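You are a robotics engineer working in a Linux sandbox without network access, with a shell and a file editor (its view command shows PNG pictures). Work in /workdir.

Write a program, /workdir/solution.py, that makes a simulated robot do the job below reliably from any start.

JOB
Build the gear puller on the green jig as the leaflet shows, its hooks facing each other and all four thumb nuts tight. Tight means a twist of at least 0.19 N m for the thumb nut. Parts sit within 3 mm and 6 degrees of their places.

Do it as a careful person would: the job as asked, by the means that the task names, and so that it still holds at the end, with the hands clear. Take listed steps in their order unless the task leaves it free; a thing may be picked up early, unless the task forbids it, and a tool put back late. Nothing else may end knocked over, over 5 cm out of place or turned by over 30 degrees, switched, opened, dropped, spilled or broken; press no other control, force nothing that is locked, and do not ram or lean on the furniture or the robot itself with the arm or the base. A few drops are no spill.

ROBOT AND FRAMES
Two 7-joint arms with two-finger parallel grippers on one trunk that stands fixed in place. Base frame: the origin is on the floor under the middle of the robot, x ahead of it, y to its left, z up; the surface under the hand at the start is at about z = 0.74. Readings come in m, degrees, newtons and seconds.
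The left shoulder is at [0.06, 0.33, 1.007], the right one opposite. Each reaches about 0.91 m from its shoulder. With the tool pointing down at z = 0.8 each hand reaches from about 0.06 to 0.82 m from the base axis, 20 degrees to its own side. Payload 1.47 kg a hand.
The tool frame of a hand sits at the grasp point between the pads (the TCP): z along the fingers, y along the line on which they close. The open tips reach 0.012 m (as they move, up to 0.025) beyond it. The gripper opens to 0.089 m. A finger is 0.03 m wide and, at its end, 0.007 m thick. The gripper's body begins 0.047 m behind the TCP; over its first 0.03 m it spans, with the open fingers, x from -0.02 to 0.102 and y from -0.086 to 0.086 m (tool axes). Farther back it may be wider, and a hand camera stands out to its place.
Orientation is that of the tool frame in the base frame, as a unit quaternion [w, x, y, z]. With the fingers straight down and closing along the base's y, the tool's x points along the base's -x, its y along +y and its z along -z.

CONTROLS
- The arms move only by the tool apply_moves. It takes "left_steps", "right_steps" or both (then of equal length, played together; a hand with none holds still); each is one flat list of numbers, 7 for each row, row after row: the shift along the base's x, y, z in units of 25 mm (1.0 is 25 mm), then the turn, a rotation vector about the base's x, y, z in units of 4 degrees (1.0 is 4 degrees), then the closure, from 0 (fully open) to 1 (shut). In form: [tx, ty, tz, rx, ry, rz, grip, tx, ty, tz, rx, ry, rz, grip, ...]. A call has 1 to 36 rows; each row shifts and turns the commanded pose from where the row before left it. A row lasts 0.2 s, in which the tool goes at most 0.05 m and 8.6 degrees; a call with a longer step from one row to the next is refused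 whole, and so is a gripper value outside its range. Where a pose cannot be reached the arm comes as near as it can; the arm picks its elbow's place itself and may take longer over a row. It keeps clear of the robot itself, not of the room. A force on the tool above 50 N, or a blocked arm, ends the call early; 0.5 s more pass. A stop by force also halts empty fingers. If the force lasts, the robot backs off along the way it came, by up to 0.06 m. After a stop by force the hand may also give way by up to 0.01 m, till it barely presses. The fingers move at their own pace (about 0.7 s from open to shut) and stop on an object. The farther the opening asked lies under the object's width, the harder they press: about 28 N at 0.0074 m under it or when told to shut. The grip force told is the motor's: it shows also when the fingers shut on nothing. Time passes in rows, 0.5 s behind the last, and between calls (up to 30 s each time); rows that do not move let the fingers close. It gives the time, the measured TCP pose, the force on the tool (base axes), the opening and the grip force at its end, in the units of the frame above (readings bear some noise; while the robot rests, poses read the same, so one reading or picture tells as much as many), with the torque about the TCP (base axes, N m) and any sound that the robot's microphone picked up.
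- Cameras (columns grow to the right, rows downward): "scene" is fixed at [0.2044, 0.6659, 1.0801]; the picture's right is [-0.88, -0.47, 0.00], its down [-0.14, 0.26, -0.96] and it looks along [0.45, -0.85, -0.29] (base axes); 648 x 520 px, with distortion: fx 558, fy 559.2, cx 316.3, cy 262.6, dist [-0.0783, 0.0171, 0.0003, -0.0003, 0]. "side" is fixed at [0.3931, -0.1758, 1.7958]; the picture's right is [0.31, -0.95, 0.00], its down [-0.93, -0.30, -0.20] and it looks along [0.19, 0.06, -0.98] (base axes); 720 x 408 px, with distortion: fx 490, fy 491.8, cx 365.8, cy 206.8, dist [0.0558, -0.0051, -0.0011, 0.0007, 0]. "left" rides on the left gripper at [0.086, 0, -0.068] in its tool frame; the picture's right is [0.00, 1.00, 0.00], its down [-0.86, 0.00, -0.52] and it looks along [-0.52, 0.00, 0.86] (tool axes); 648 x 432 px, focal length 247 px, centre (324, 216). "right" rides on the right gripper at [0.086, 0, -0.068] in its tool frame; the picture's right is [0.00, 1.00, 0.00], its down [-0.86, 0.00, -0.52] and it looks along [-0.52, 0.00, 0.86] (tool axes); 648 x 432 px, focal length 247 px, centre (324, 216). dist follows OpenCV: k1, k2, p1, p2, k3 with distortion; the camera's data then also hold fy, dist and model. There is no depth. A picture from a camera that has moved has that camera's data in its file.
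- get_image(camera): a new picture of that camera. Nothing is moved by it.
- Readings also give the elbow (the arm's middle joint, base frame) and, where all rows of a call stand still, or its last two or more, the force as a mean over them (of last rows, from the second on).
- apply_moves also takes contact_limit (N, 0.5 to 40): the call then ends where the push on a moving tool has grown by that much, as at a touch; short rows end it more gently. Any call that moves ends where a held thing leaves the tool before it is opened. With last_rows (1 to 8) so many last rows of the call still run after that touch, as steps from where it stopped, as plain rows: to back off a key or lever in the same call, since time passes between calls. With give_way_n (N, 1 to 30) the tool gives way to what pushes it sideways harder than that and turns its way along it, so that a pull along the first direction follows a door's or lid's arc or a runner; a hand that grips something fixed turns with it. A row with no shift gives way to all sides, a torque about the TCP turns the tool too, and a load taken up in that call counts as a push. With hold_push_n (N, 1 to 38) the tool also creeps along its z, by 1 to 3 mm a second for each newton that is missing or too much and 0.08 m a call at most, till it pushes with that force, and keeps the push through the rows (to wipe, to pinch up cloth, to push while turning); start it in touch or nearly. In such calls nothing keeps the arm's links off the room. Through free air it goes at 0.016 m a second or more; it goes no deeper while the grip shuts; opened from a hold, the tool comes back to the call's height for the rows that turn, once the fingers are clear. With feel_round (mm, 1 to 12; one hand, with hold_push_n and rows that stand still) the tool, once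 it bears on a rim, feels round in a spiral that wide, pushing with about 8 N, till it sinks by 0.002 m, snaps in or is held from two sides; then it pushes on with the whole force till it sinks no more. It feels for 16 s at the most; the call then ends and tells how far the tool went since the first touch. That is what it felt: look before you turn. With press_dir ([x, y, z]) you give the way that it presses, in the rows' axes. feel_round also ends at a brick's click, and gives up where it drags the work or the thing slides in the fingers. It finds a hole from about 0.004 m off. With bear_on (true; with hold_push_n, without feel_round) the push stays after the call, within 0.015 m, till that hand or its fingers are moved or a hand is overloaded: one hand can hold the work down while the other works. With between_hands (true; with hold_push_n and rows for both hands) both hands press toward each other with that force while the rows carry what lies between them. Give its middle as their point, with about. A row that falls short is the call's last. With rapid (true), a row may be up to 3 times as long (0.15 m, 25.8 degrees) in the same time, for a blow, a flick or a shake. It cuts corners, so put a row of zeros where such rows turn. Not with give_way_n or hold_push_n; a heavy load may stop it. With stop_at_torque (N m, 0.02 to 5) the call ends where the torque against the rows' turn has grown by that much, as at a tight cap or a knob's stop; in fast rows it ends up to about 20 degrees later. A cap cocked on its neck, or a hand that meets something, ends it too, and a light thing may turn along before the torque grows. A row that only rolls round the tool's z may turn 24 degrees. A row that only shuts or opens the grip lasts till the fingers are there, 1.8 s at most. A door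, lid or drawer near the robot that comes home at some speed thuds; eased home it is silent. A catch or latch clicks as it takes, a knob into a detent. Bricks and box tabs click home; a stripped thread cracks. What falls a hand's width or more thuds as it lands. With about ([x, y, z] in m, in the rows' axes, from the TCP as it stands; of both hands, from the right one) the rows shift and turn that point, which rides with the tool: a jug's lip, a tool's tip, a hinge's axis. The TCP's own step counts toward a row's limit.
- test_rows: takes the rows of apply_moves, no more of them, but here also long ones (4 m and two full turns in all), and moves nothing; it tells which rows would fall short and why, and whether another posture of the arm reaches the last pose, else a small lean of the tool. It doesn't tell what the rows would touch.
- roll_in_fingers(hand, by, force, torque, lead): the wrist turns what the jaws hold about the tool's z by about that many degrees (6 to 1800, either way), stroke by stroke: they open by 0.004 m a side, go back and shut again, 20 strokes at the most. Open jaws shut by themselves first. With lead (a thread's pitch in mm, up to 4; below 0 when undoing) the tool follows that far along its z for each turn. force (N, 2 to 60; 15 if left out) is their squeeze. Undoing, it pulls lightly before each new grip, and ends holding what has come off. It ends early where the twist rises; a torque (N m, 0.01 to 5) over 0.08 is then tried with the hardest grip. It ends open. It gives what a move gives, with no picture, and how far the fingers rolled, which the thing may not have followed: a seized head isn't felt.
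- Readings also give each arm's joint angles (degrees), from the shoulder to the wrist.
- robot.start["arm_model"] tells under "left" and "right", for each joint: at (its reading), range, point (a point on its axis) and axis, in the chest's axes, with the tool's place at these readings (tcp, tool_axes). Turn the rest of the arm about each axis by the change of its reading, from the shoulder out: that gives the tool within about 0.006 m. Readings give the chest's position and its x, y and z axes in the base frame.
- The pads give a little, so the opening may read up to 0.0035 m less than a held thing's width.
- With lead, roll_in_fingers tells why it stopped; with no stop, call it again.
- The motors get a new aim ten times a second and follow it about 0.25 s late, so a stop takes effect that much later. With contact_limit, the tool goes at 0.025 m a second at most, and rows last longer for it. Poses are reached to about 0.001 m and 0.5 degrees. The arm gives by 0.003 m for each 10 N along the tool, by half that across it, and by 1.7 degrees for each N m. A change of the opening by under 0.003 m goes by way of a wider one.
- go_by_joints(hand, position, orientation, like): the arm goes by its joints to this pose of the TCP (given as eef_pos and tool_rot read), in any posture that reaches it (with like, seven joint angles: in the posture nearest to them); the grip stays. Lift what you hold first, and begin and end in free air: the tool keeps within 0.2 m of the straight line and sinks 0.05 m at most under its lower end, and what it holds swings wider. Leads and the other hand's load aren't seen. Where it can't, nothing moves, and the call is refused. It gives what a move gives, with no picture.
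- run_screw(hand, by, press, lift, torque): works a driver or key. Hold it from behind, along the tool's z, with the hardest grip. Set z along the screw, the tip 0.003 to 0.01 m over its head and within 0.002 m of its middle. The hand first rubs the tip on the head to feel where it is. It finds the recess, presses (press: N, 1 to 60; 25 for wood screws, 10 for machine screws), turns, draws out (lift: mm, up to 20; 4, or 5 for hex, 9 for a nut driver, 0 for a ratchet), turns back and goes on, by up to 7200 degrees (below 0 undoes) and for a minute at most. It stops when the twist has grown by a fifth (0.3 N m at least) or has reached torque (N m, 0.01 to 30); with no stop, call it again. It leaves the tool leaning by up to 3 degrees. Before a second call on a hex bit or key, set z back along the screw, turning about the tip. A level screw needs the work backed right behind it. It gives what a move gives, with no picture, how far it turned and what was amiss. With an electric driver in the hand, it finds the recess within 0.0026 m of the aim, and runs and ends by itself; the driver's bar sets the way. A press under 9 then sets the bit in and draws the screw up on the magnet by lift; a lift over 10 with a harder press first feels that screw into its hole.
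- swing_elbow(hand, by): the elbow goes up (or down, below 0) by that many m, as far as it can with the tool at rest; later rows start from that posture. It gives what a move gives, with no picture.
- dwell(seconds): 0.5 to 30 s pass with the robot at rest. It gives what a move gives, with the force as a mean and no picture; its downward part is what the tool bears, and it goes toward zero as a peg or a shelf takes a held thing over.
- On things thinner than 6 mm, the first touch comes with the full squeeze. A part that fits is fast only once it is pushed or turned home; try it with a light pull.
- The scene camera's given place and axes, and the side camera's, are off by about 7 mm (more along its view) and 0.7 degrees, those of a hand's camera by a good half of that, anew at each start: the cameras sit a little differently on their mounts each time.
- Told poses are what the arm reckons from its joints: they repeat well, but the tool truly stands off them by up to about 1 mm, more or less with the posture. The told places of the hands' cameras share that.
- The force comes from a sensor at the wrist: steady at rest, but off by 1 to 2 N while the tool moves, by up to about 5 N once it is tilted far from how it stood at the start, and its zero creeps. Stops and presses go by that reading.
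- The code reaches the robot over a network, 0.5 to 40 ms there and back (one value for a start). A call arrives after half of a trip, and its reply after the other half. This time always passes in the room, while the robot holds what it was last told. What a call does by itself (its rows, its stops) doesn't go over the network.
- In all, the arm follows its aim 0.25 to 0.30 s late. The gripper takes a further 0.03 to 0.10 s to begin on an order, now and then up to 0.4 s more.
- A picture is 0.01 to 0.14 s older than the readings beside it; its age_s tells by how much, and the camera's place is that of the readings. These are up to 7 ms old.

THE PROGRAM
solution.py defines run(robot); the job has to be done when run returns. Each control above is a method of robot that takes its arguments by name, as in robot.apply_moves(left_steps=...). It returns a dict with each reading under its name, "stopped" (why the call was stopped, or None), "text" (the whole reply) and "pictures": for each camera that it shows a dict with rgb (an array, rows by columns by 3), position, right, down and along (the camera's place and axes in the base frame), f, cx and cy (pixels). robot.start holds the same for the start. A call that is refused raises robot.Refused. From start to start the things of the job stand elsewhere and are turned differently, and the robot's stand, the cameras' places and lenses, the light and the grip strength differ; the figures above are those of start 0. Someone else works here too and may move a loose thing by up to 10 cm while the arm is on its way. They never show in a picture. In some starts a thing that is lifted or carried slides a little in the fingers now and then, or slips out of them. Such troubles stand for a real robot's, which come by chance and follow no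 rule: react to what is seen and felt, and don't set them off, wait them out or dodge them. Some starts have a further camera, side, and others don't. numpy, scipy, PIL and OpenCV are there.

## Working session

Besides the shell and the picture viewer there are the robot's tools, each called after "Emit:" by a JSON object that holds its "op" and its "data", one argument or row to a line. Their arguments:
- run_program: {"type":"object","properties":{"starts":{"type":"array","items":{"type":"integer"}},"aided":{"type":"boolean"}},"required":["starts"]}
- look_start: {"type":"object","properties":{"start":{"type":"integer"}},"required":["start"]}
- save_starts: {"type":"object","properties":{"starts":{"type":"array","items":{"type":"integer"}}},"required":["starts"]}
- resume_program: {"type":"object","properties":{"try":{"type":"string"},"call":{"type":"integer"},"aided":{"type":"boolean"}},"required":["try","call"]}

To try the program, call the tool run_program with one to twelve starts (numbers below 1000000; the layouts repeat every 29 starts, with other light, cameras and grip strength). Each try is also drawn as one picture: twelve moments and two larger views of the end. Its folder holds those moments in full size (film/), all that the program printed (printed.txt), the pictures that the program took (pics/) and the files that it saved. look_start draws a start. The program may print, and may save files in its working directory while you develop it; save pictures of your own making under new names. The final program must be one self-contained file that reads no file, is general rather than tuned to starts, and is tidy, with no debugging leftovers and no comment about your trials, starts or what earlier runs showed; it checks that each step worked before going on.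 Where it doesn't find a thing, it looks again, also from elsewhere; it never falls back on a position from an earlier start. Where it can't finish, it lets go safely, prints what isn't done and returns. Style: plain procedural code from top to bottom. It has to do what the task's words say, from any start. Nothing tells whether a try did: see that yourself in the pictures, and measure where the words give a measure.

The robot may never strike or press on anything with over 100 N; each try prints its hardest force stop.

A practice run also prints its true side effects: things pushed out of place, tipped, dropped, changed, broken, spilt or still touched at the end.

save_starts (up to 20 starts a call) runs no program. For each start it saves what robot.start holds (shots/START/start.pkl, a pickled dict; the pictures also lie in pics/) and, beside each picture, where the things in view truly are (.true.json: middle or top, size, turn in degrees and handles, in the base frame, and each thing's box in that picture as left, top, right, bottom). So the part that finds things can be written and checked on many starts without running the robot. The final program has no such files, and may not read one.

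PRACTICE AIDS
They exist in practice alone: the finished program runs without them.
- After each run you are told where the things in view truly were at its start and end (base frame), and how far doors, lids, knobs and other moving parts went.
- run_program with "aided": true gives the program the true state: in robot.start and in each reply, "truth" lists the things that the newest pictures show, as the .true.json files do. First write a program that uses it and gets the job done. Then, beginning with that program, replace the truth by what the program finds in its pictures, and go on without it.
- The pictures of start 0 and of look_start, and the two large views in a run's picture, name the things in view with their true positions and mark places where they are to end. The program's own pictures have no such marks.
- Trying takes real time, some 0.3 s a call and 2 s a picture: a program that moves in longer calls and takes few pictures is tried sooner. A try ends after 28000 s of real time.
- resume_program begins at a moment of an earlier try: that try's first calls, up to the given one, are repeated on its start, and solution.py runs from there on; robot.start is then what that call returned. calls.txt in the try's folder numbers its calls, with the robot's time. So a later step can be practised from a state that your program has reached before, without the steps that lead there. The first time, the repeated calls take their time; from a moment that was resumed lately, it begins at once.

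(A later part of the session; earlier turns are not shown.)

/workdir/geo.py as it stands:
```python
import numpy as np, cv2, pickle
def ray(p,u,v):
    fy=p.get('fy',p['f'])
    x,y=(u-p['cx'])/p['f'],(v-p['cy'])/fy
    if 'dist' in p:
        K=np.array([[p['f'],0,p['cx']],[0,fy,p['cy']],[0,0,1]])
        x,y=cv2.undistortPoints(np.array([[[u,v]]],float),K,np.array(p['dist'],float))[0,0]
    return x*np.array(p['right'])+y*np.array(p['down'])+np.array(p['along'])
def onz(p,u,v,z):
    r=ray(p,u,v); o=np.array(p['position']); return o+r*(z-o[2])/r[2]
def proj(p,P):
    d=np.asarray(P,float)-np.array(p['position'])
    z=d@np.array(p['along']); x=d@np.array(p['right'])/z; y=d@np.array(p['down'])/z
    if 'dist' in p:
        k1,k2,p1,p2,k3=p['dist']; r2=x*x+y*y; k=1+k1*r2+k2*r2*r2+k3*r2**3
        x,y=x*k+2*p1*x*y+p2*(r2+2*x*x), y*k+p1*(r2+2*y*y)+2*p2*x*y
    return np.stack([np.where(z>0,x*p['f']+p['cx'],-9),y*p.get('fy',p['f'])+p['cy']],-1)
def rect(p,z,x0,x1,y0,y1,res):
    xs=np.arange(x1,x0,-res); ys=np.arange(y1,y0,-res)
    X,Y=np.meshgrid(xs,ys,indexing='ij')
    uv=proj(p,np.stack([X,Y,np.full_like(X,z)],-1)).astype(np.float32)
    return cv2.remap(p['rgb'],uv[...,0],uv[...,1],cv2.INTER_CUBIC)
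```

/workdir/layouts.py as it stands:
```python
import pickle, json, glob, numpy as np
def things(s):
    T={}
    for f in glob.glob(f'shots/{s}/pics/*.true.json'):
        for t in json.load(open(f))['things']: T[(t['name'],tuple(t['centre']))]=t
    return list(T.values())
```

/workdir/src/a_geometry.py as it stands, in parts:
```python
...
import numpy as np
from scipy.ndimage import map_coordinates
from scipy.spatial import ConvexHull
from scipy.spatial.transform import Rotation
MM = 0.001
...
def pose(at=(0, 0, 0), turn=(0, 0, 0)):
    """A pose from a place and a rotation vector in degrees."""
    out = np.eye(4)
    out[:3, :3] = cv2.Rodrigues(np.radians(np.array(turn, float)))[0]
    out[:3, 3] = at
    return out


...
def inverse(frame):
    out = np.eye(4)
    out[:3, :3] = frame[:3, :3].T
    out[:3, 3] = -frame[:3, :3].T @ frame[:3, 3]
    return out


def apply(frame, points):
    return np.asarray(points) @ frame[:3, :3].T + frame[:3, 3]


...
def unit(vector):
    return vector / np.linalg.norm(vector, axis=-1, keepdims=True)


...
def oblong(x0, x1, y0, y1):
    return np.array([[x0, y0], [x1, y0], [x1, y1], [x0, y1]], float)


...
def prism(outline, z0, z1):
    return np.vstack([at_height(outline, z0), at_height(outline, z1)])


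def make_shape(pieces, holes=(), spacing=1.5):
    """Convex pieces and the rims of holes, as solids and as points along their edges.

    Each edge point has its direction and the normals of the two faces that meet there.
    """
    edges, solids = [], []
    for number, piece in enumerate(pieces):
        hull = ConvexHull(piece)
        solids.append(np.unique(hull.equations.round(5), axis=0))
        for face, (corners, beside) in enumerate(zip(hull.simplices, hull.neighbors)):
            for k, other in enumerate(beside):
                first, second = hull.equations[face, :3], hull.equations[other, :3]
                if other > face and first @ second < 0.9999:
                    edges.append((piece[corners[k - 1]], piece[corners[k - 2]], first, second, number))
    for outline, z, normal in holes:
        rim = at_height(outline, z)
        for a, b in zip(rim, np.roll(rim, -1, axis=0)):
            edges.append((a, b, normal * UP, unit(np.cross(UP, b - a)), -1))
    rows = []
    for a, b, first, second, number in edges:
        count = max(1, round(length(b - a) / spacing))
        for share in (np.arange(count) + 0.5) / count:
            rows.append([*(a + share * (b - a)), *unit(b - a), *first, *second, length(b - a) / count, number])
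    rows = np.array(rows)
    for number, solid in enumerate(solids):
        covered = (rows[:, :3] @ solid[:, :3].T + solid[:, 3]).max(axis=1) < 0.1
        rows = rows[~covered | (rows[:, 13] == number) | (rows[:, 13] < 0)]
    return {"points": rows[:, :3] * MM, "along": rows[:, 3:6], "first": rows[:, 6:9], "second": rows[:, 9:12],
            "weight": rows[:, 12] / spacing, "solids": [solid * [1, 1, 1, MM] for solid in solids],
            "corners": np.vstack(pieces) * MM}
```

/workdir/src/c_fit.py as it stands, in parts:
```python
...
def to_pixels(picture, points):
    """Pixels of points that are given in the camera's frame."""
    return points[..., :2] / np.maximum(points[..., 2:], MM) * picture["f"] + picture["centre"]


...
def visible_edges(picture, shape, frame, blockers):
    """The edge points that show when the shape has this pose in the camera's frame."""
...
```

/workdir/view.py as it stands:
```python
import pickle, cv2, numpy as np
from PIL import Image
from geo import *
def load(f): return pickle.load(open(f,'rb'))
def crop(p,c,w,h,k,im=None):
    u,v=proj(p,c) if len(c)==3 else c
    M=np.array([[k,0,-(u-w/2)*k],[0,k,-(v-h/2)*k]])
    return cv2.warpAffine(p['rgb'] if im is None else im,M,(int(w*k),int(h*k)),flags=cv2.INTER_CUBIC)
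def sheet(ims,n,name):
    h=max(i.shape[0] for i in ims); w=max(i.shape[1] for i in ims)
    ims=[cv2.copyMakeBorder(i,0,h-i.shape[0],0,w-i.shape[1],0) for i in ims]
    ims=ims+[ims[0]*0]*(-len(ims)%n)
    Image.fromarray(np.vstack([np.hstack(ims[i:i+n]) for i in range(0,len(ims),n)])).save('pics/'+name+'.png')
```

View /workdir/pics/m.png

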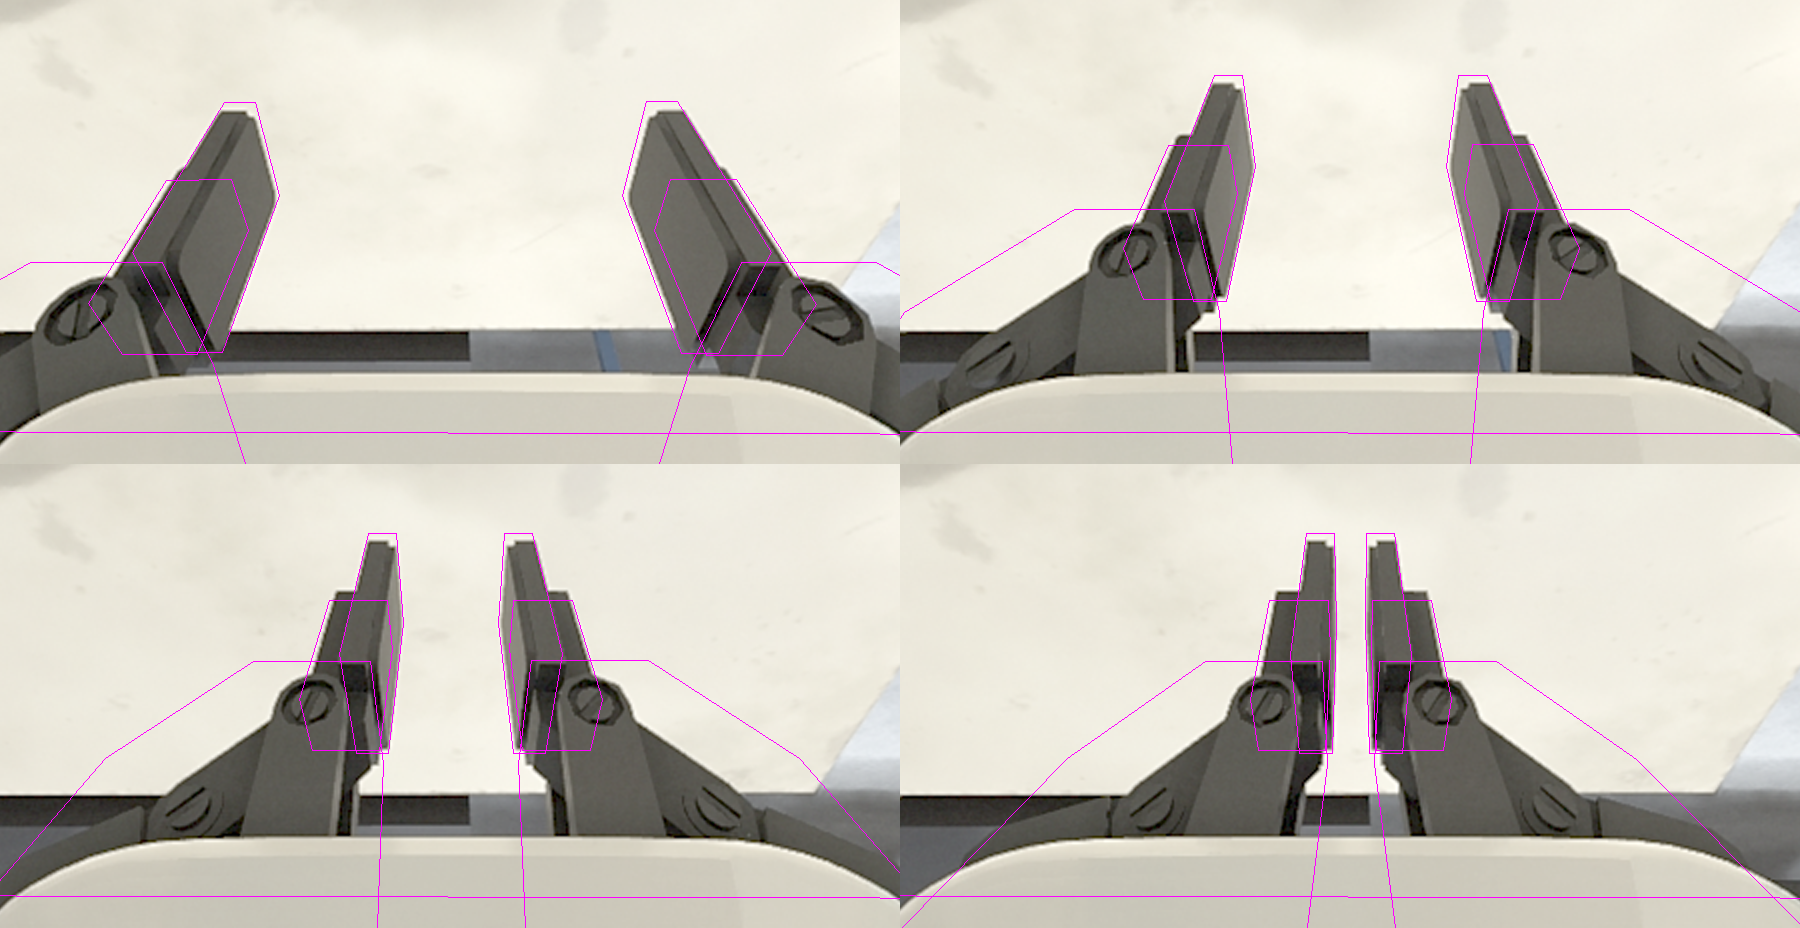

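```bash
cd /workdir; python3 - <<'E'
s=open('src/b_shapes.py').read()
s=s.replace('''def bevelled(outline, height, bevel):
    """A plate whose top and bottom edges are broken."""
    out = unit(np.roll(outline, -1, axis=0) - np.roll(outline, 1, axis=0))[:, ::-1] * [1, -1]
    return np.vstack([prism(outline, bevel, height - bevel), prism(outline - 0.5 * bevel * out, 0, height)])


''','')
s=s.replace("-140, -58)]","-140, -51)]").replace("side * (pad + 14.5)), tip - 42, tip - 16)","side * (pad + 14.5)), tip - 42, tip - 14)")
s=s.replace("(pad + 22)), tip - 40)","(pad + 15)), tip - 40)").replace("oblong(-16, 16, side * (pad + 3), side * (pad + 38)), tip - 58)","oblong(-16, 16, side * (pad + 3), side * (pad + 29)), tip - 58)")
open('src/b_shapes.py','w').write(s)
E
cat > src/d_find.py <<'E'


# ---------------------------------------------------------------- finding things in the hands' pictures

FINGER_LINES = [((15.48, 46.2, 9.95), (15.48, 50.3, 9.95), 6), ((15.48, 51.7, 8.45), (15.48, 51.7, -6), 16),
                ((7.48, 58.68, -9), (7.48, 58.68, -27), 20), ((12, 44.72, 10.89), (-11, 44.72, 10.89), 20),
                ((-14.86, 44.72, 6), (-14.86, 44.72, -22), 30), ((6.48, 66, -34.2), (6.48, 78, -46.19), 30)]
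CELL = 1.5 * MM


def finger_edges():
    """The outlines of the wide open fingers, as a shape."""
    points, along = [], []
    for start, end, count in FINGER_LINES:
        for mirror in np.array([[1, 1, 1], [1, -1, 1]]):
            points += list(np.linspace(start * mirror, end * mirror, 2 * count + 1)[1::2])
            along += [unit((end * mirror - start * mirror))] * count
    facing = np.tile([1.0, 0, 0], (len(points), 1))
    return {"points": np.array(points) * MM, "along": np.array(along), "first": facing, "second": -facing,
            "weight": np.ones(len(points)), "solids": []}


def camera_mount(pictures):
    """Where the camera sits on its hand, from the open fingers in its pictures."""
    stack = np.array([picture["smooth"] for picture in pictures])
    mount, edges = MOUNT, finger_edges()
    for blend, spans in ((stack.max(axis=0), (30, 24, 16, 10, 6, 4)), (stack.mean(axis=0), (3, 2, 1.5))):
        term = ({**pictures[0], "smooth": blend}, edges, lambda v: inverse(mount @ pose(v[:3], v[3:])), [])
        values, found, _ = fit([term], [6 * MM] * 3 + [0.5] * 3, spans)
        mount = mount @ pose(values[:3], values[3:])
    return mount, found[0]


def set_mount(picture, mount):
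    """Gives a picture its camera's pose, and marks what the fingers cover."""
    pieces = finger_pieces(picture["opening"])
    clear = np.ones(picture["rgb"].shape[:2], np.float32)
    for piece in pieces:
        corners = np.clip(to_pixels(picture, apply(inverse(mount), piece * MM)), -9999, 9999)
        cv2.fillConvexPoly(clear, cv2.convexHull(corners.astype(np.int32)), 0)
    picture.update(mount=mount, view=inverse(picture["tool"] @ mount), fingers=(solid_shape(pieces), inverse(mount)),
                   clear=cv2.erode(clear, np.ones((7, 7)), borderValue=0))


def edge_field(pictures, window, z):
    """The edges that lie at height z in the window (x0, x1, y0, y1), rows along x.

    Each cell holds a complex number: its size is the edge's strength, its angle twice the edge's direction.
    """
    xs, ys = np.arange(window[0], window[1], CELL), np.arange(window[2], window[3], CELL)
    total, weight = 0, 0.1
    for picture in pictures:
        lens = np.array([[picture["f"], 0, picture["centre"][0]], [0, picture["f"], picture["centre"][1]], [0, 0, 1]])
        warp = picture["view"][:3] @ [[0, CELL, xs[0]], [CELL, 0, ys[0]], [0, 0, z], [0, 0, 1]]
        flags, size = cv2.INTER_LINEAR | cv2.WARP_INVERSE_MAP, (len(ys), len(xs))
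        image = cv2.warpPerspective(np.log(picture["smooth"] + 25), lens @ warp, size, flags=flags)
        clear = cv2.warpPerspective(picture["clear"], lens @ warp, size, flags=flags)
        eye = inverse(picture["view"])[:3, 3]
        slant = np.hypot(*np.meshgrid(ys - eye[1], xs - eye[0])) / (eye[2] - z)
        ahead = np.add.outer(warp[2, 1] * np.arange(len(xs)), warp[2, 0] * np.arange(len(ys))) + warp[2, 2] > 0
        trust = (clear * ahead / (1 + slant ** 4)).astype(np.float32)
        slope = cv2.Scharr(image, -1, 0, 1) / 16 + 1j * cv2.Scharr(image, -1, 1, 0) / 16
        edge = (slope * slope).mean(axis=2)
        total, weight = total - edge / (np.abs(edge) + 0.15 ** 2) * trust, weight + trust
    return total / weight


def match_outlines(field_at, outlines, yaws):
    """Slides outlines, given as (height, points in mm), over the edge fields. Gives the best score and yaw per cell."""
    spectra = {z: fft.fft2(field_at(z), [fft.next_fast_len(n + 60) for n in field_at(z).shape]) for z, _ in outlines}
    rows, columns = field_at(outlines[0][0]).shape
    scores = []
    for yaw in yaws:
        total, count = 0, 0
        for z, outline in outlines:
            corners = (outline @ [1, 1j]) * np.exp(1j * np.radians(yaw)) * MM / CELL
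            way = np.r_[0, np.abs(np.diff(corners)).cumsum()]
            points = np.interp(np.linspace(0, way[-1], int(3 * way[-1]) + 2), way, corners)
            middles, steps = (points[1:] + points[:-1]) / 2, np.diff(points)
            pattern = np.zeros(spectra[z].shape, np.complex64)
            np.add.at(pattern, (middles.real.round().astype(int), middles.imag.round().astype(int)), (steps / abs(steps)) ** 2)
            total, count = total + spectra[z] * fft.fft2(pattern).conj(), count + len(steps)
        scores.append(fft.ifft2(total).real[:rows, :columns] / count)
    return np.max(scores, axis=0), np.array(yaws)[np.argmax(scores, axis=0)]


def peaks(score, yaw, window, count, apart):
    """The best matches as (score, x, y, yaw), at least the given distance apart."""
    score, out = score.copy(), []
    for _ in range(count):
        row, column = np.unravel_index(score.argmax(), score.shape)
        out.append((score[row, column], window[0] + row * CELL, window[2] + column * CELL, yaw[row, column]))
        cv2.circle(score, (int(column), int(row)), int(apart / CELL), -1, -1)
    return out
E
python3 - <<'E'
s=open('/workdir/src/a_geometry.py').read()
s=s.replace("from scipy.ndimage import map_coordinates\n","from scipy import fft\n")
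s=s.replace('''def make_shape(pieces''','''def solid_shape(pieces):
    """Convex pieces as their faces' planes and their corners."""
    planes = [np.unique(ConvexHull(piece).equations.round(5), axis=0) * [1, 1, 1, MM] for piece in pieces]
    return {"solids": planes, "corners": np.vstack(pieces) * MM}


def make_shape(pieces''')
s=s.replace("    edges, solids = [], []\n","    edges, shape = [], solid_shape(pieces)\n").replace("        solids.append(np.unique(hull.equations.round(5), axis=0))\n","")
s=s.replace('''    for number, solid in enumerate(solids):
        covered = (rows[:, :3] @ solid[:, :3].T + solid[:, 3]).max(axis=1) < 0.1''','''    for number, solid in enumerate(shape["solids"]):
        covered = (rows[:, :3] * MM @ solid[:, :3].T + solid[:, 3]).max(axis=1) < 0.1 * MM''')
s=s.replace('''"weight": rows[:, 12] / spacing, "solids": [solid * [1, 1, 1, MM] for solid in solids],
            "corners": np.vstack(pieces) * MM}''','''"weight": rows[:, 12] / spacing, **shape}''')
open('/workdir/src/a_geometry.py','w').write(s)
E
cat > off.py <<'E'
import glob, pickle, time, json, sys
for f in sorted(glob.glob('/workdir/src/*.py')): exec(compile(open(f).read(),f,'exec'))
from view import load, sheet
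from layouts import things
np.set_printoptions(precision=2,suppress=True,linewidth=170)
def oldpic(f):
    p=load(f); eef=np.eye(4); eef[:3,:3]=p['R']; eef[:3,3]=p['tcp']
    return dict(rgb=p['rgb'],smooth=cv2.GaussianBlur(p['rgb'].astype(np.float32),(0,0),0.6),f=247.1,centre=np.array([p['cx'],p['cy']])-.5,tool=eef,opening=p['opening'],truth=p['truth'],hand=p['hand'])
def oldsurvey(s):
    out=[]
    for h in ('left','right'):
        P=[oldpic('runs/005_start%d/sv_%s%d.pkl'%(s,h,i)) for i in range(6)]
        m,f=camera_mount(P)
        for p in P: set_mount(p,m)
        out+=P
    return out
def overlay(pic,items,c=None,w=648,h=432,k=2,g=.7):
    "items: (shape, frame in camera, blockers)"
    u,v=(324,216) if c is None else c
    M=np.array([[k,0,-(u-w/2)*k],[0,k,-(v-h/2)*k]])
    im=cv2.warpAffine((255*(pic['rgb']/255.)**g).astype(np.uint8),M,(int(w*k),int(h*k)),flags=cv2.INTER_CUBIC)
    for shape,frame,bl in items:
        sh=visible_edges(pic,shape,frame,bl)
        for q in to_pixels(pic,apply(frame,shape['points'][sh]))*k+M[:,2]:
            cv2.circle(im,(int(q[0]*16),int(q[1]*16)),14,(255,0,255),-1,cv2.LINE_AA,4)
    return im
E
cat > /tmp/v.py <<'E'
exec(open('off.py').read())
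t=time.time(); P=oldsurvey(0); print(time.time()-t)
W=(.22,.97,-.56,.54)
ims=[]
for z in (.745,.7555,.7793):
    t=time.time(); F=edge_field(P,W,z); print(time.time()-t,F.dtype)
    hsv=np.dstack([(np.angle(F)/np.pi*90+90),np.full(F.shape,160),np.clip(abs(F)*300,0,255)]).astype(np.uint8)
    ims.append(cv2.resize(cv2.cvtColor(hsv,cv2.COLOR_HSV2RGB)[::-1,::-1],None,fx=1.3,fy=1.3))
sheet(ims,2,'m')
E
python3 /tmp/v.py
```

```text
0.14180254936218262
0.5688207149505615 complex64
0.48424816131591797 complex64
0.4984738826751709 complex64
```

View /workdir/pics/m.png

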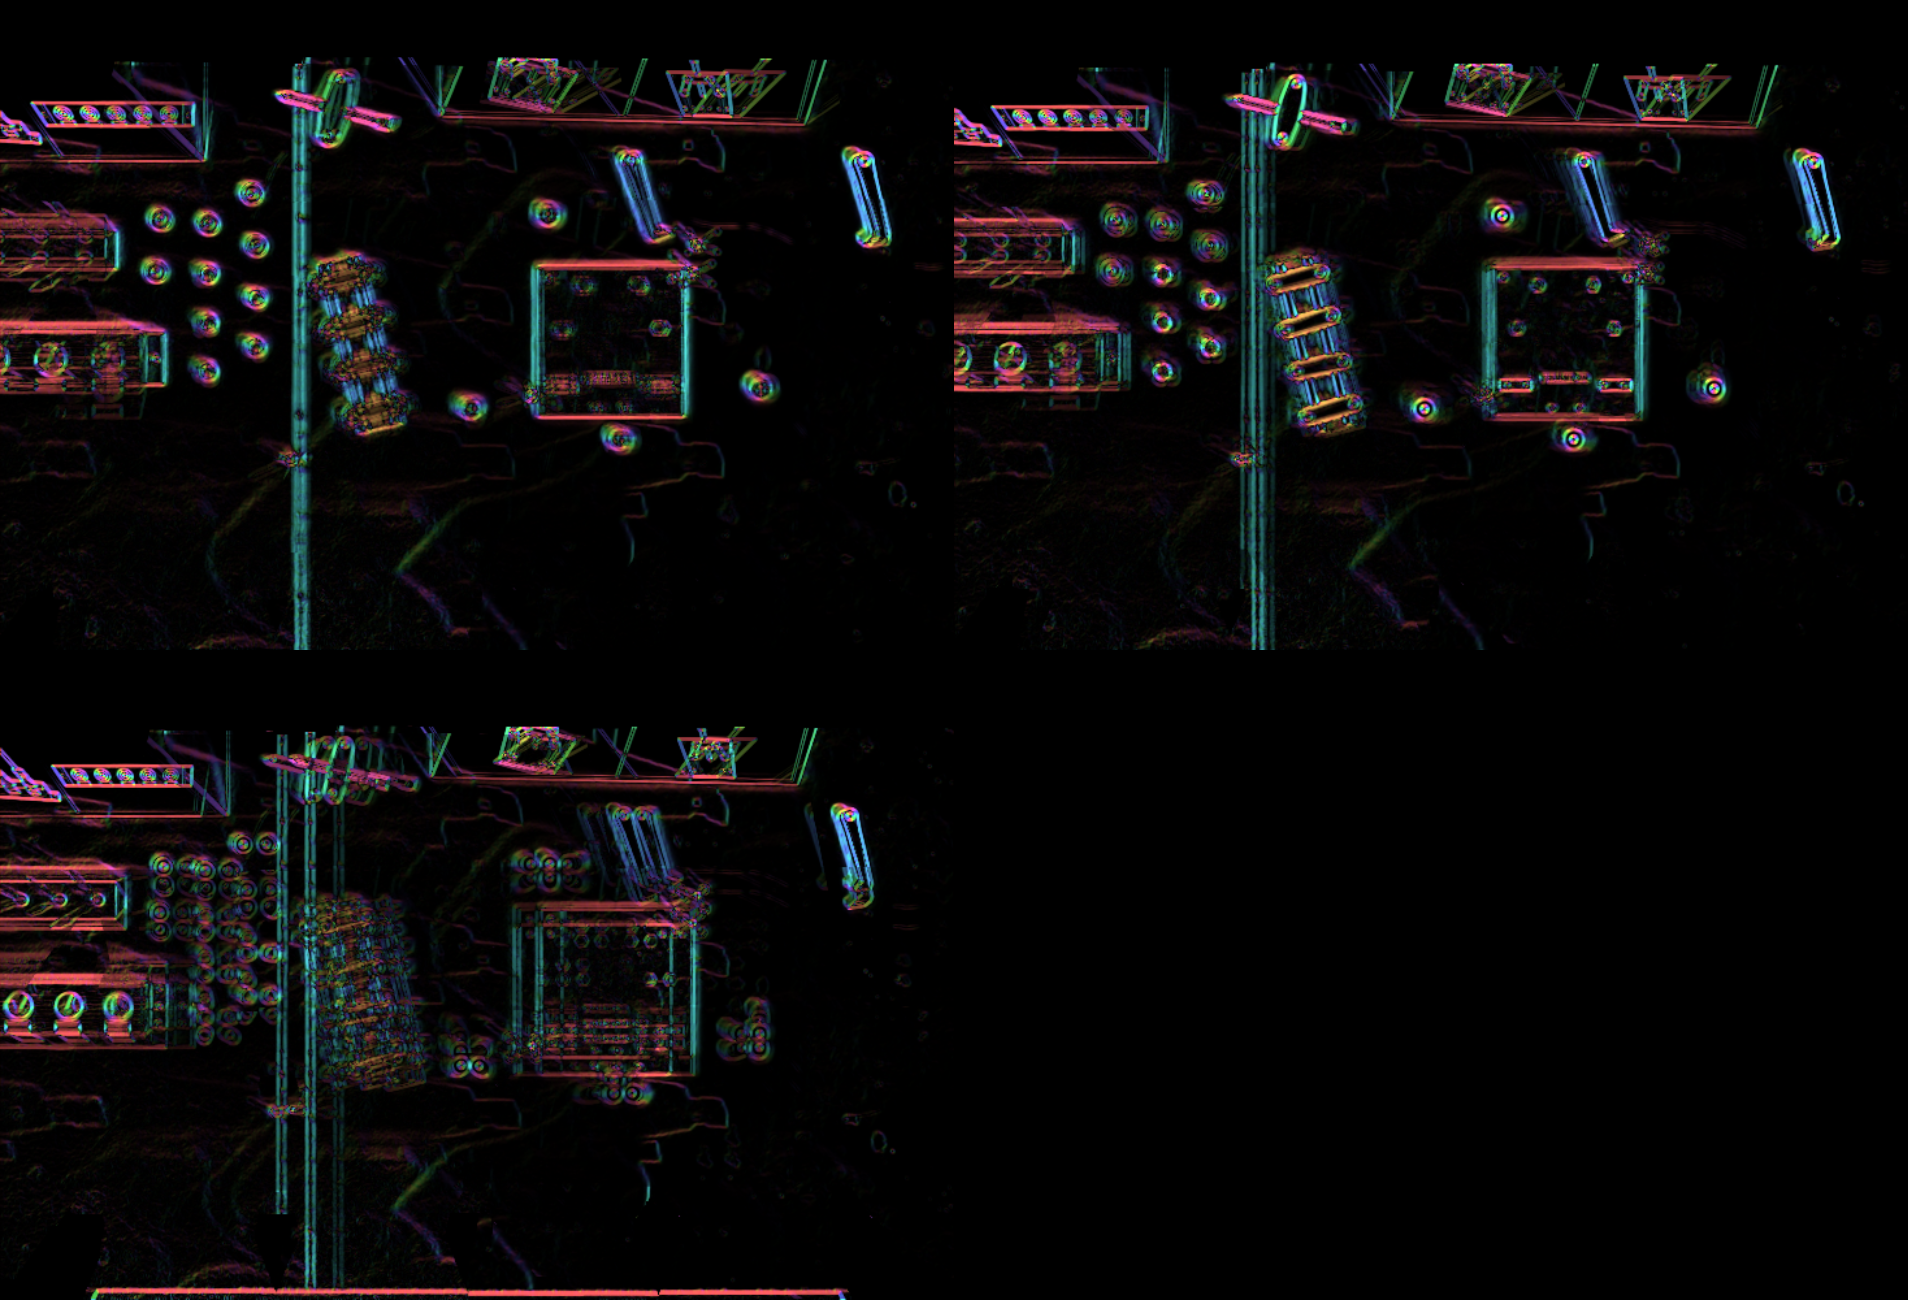

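```bash
cd /workdir; cat > /tmp/v.py <<'E'
exec(open('off.py').read())
def bolt_field(pictures,window,floor,c=0.1,cell=CELL):
    xs, ys = np.arange(window[0], window[1], cell), np.arange(window[2], window[3], cell)
    total,weight=0,0.1
    for p in pictures:
        im=np.log(p['smooth']+25); slope=cv2.Scharr(im,-1,1,0)/16+1j*cv2.Scharr(im,-1,0,1)/16
        edge=(slope*slope).mean(2); edge/=abs(edge)+c**2
        nadir=to_pixels(p,p['view'][:3,:3]@-UP); v,u=np.indices(edge.shape); ray=(u-nadir[0])+1j*(v-nadir[1])
        radial=(-(edge*(ray.conj()/(abs(ray)+1e-9))**2).real).astype(np.float32)
        lens = np.array([[p["f"], 0, p["centre"][0]], [0, p["f"], p["centre"][1]], [0, 0, 1]])
        V=0;C=1
        for z in np.linspace(8,36,8)*MM+floor:
            warp=lens@p["view"][:3] @ [[0, cell, xs[0]], [cell, 0, ys[0]], [0, 0, z], [0, 0, 1]]
            o=cv2.warpPerspective(np.dstack([radial,p['clear']]),warp,(len(ys),len(xs)),flags=1|cv2.WARP_INVERSE_MAP)
            V=V+o[...,0]/8; C=C*o[...,1]
        eye=inverse(p['view'])[:3,3]; dy,dx=np.meshgrid(ys-eye[1],xs-eye[0]); r=np.hypot(dx,dy)+1e-9
        rows,cols=np.indices(r.shape)
        at=lambda o: cv2.remap(V,(cols+dx/r*o*MM/cell).astype(np.float32),(rows-dy/r*o*MM/cell).astype(np.float32),1)
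        sc=np.minimum(at(4),at(-4))*.5+(at(4)+at(-4))*.25-.25*(np.maximum(at(8),0)+np.maximum(at(-8),0))
        slant=r/(eye[2]-floor); tr=C*slant**2/(slant**2+.2**2)/(1+slant**4)
        total=total+sc*tr; weight=weight+tr
    return total/weight
W=(.24,.95,-.56,.54)
closed=lambda o: np.vstack([o,o[:1]])
for s in (0,1,3,9,13,14,16,25):
    P=oldsurvey(s); T=np.array([t['centre'][:2] for t in things(s) if t['name']=='puller bolt'])
    t=time.time(); B=bolt_field(P,W,.74); t=time.time()-t
    F={z:edge_field(P,W,.74+z*MM) for z in (4,39)}
    H,_=match_outlines(F.get,[(4,closed(arc(7)))],[0]); Tp,_=match_outlines(F.get,[(39,closed(arc(3.4)))],[0])
    for name,S in (('shank',B),('all',B+H*.7+Tp*.3)):
        pk=peaks(S,S*0,W,40,.012)
        d=[np.hypot(*(T-[x,y]).T).min() for _,x,y,_ in pk]
        print(s,name,'%.1fs'%t,[(i,round(float(pk[i][0]),2)) for i in range(40) if d[i]<.004],'false',[(round(float(pk[i][0]),2),round(pk[i][1],2),round(pk[i][2],2)) for i in range(40) if d[i]>=.004][:3])
E
python3 /tmp/v.py | sed 's/np.float64//g'
```

```text
0 shank 1.2s [(7, 0.45), (9, 0.43), (10, 0.42), (15, 0.35)] false [(0.71, (0.59), (0.51)), (0.71, (0.59), (0.48)), (0.7, (0.59), (0.5))]
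0 all 1.2s [(0, 0.74), (1, 0.72), (6, 0.66), (9, 0.62)] false [(0.72, (0.59), (0.47)), (0.71, (0.59), (0.51)), (0.7, (0.59), (0.45))]
1 shank 1.1s [(3, 0.46), (10, 0.4), (12, 0.39), (14, 0.39)] false [(0.59, (0.75), (-0.02)), (0.53, (0.75), (-0.03)), (0.51, (0.75), (-0.0))]
1 all 1.1s [(0, 0.8), (1, 0.72), (2, 0.66), (3, 0.63)] false [(0.56, (0.59), (0.54)), (0.52, (0.75), (-0.01)), (0.5, (0.27), (0.34))]
3 shank 1.5s [(1, 0.53), (3, 0.42), (4, 0.42)] false [(0.6, (0.76), (0.54)), (0.51, (0.76), (0.52)), (0.41, (0.76), (0.5))]
3 all 1.5s [(0, 0.86), (1, 0.81), (2, 0.76), (27, 0.26)] false [(0.63, (0.76), (0.54)), (0.53, (0.76), (0.52)), (0.5, (0.76), (-0.01))]
9 shank 1.5s [(16, 0.41), (18, 0.39), (19, 0.39)] false [(0.75, (0.59), (0.49)), (0.75, (0.59), (0.5)), (0.72, (0.75), (-0.25))]
9 all 1.5s [(0, 0.81), (4, 0.67), (5, 0.66), (9, 0.61)] false [(0.78, (0.59), (0.49)), (0.73, (0.59), (0.51)), (0.69, (0.75), (-0.25))]
13 shank 1.5s [(7, 0.48), (8, 0.47), (10, 0.41)] false [(0.72, (0.59), (0.43)), (0.7, (0.59), (0.48)), (0.7, (0.59), (0.5))]
13 all 1.5s [(2, 0.71), (4, 0.71), (7, 0.59), (18, 0.36)] false [(0.73, (0.59), (0.49)), (0.72, (0.59), (0.43)), (0.71, (0.59), (0.5))]
14 shank 1.3s [(0, 0.46), (2, 0.39), (5, 0.36)] false [(0.45, (0.78), (0.06)), (0.37, (0.58), (0.02)), (0.36, (0.74), (0.19))]
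14 all 1.3s [(0, 0.86), (1, 0.71), (2, 0.69), (3, 0.6)] false [(0.49, (0.48), (0.23)), (0.43, (0.58), (0.01)), (0.38, (0.58), (0.04))]
16 shank 1.1s [(0, 0.61), (1, 0.47), (2, 0.44), (4, 0.38)] false [(0.43, (0.74), (0.41)), (0.38, (0.58), (-0.54)), (0.33, (0.85), (0.38))]
16 all 1.1s [(0, 0.9), (1, 0.77), (2, 0.74), (3, 0.7)] false [(0.41, (0.75), (0.39)), (0.4, (0.58), (-0.54)), (0.39, (0.67), (-0.56))]
25 shank 1.0s [(0, 0.52), (1, 0.47), (2, 0.43)] false [(0.4, (0.58), (0.01)), (0.39, (0.76), (-0.02)), (0.35, (0.63), (0.52))]
25 all 1.0s [(0, 0.84), (1, 0.8), (2, 0.76), (3, 0.57)] false [(0.38, (0.27), (0.25)), (0.37, (0.25), (0.24)), (0.35, (0.63), (0.52))]
```

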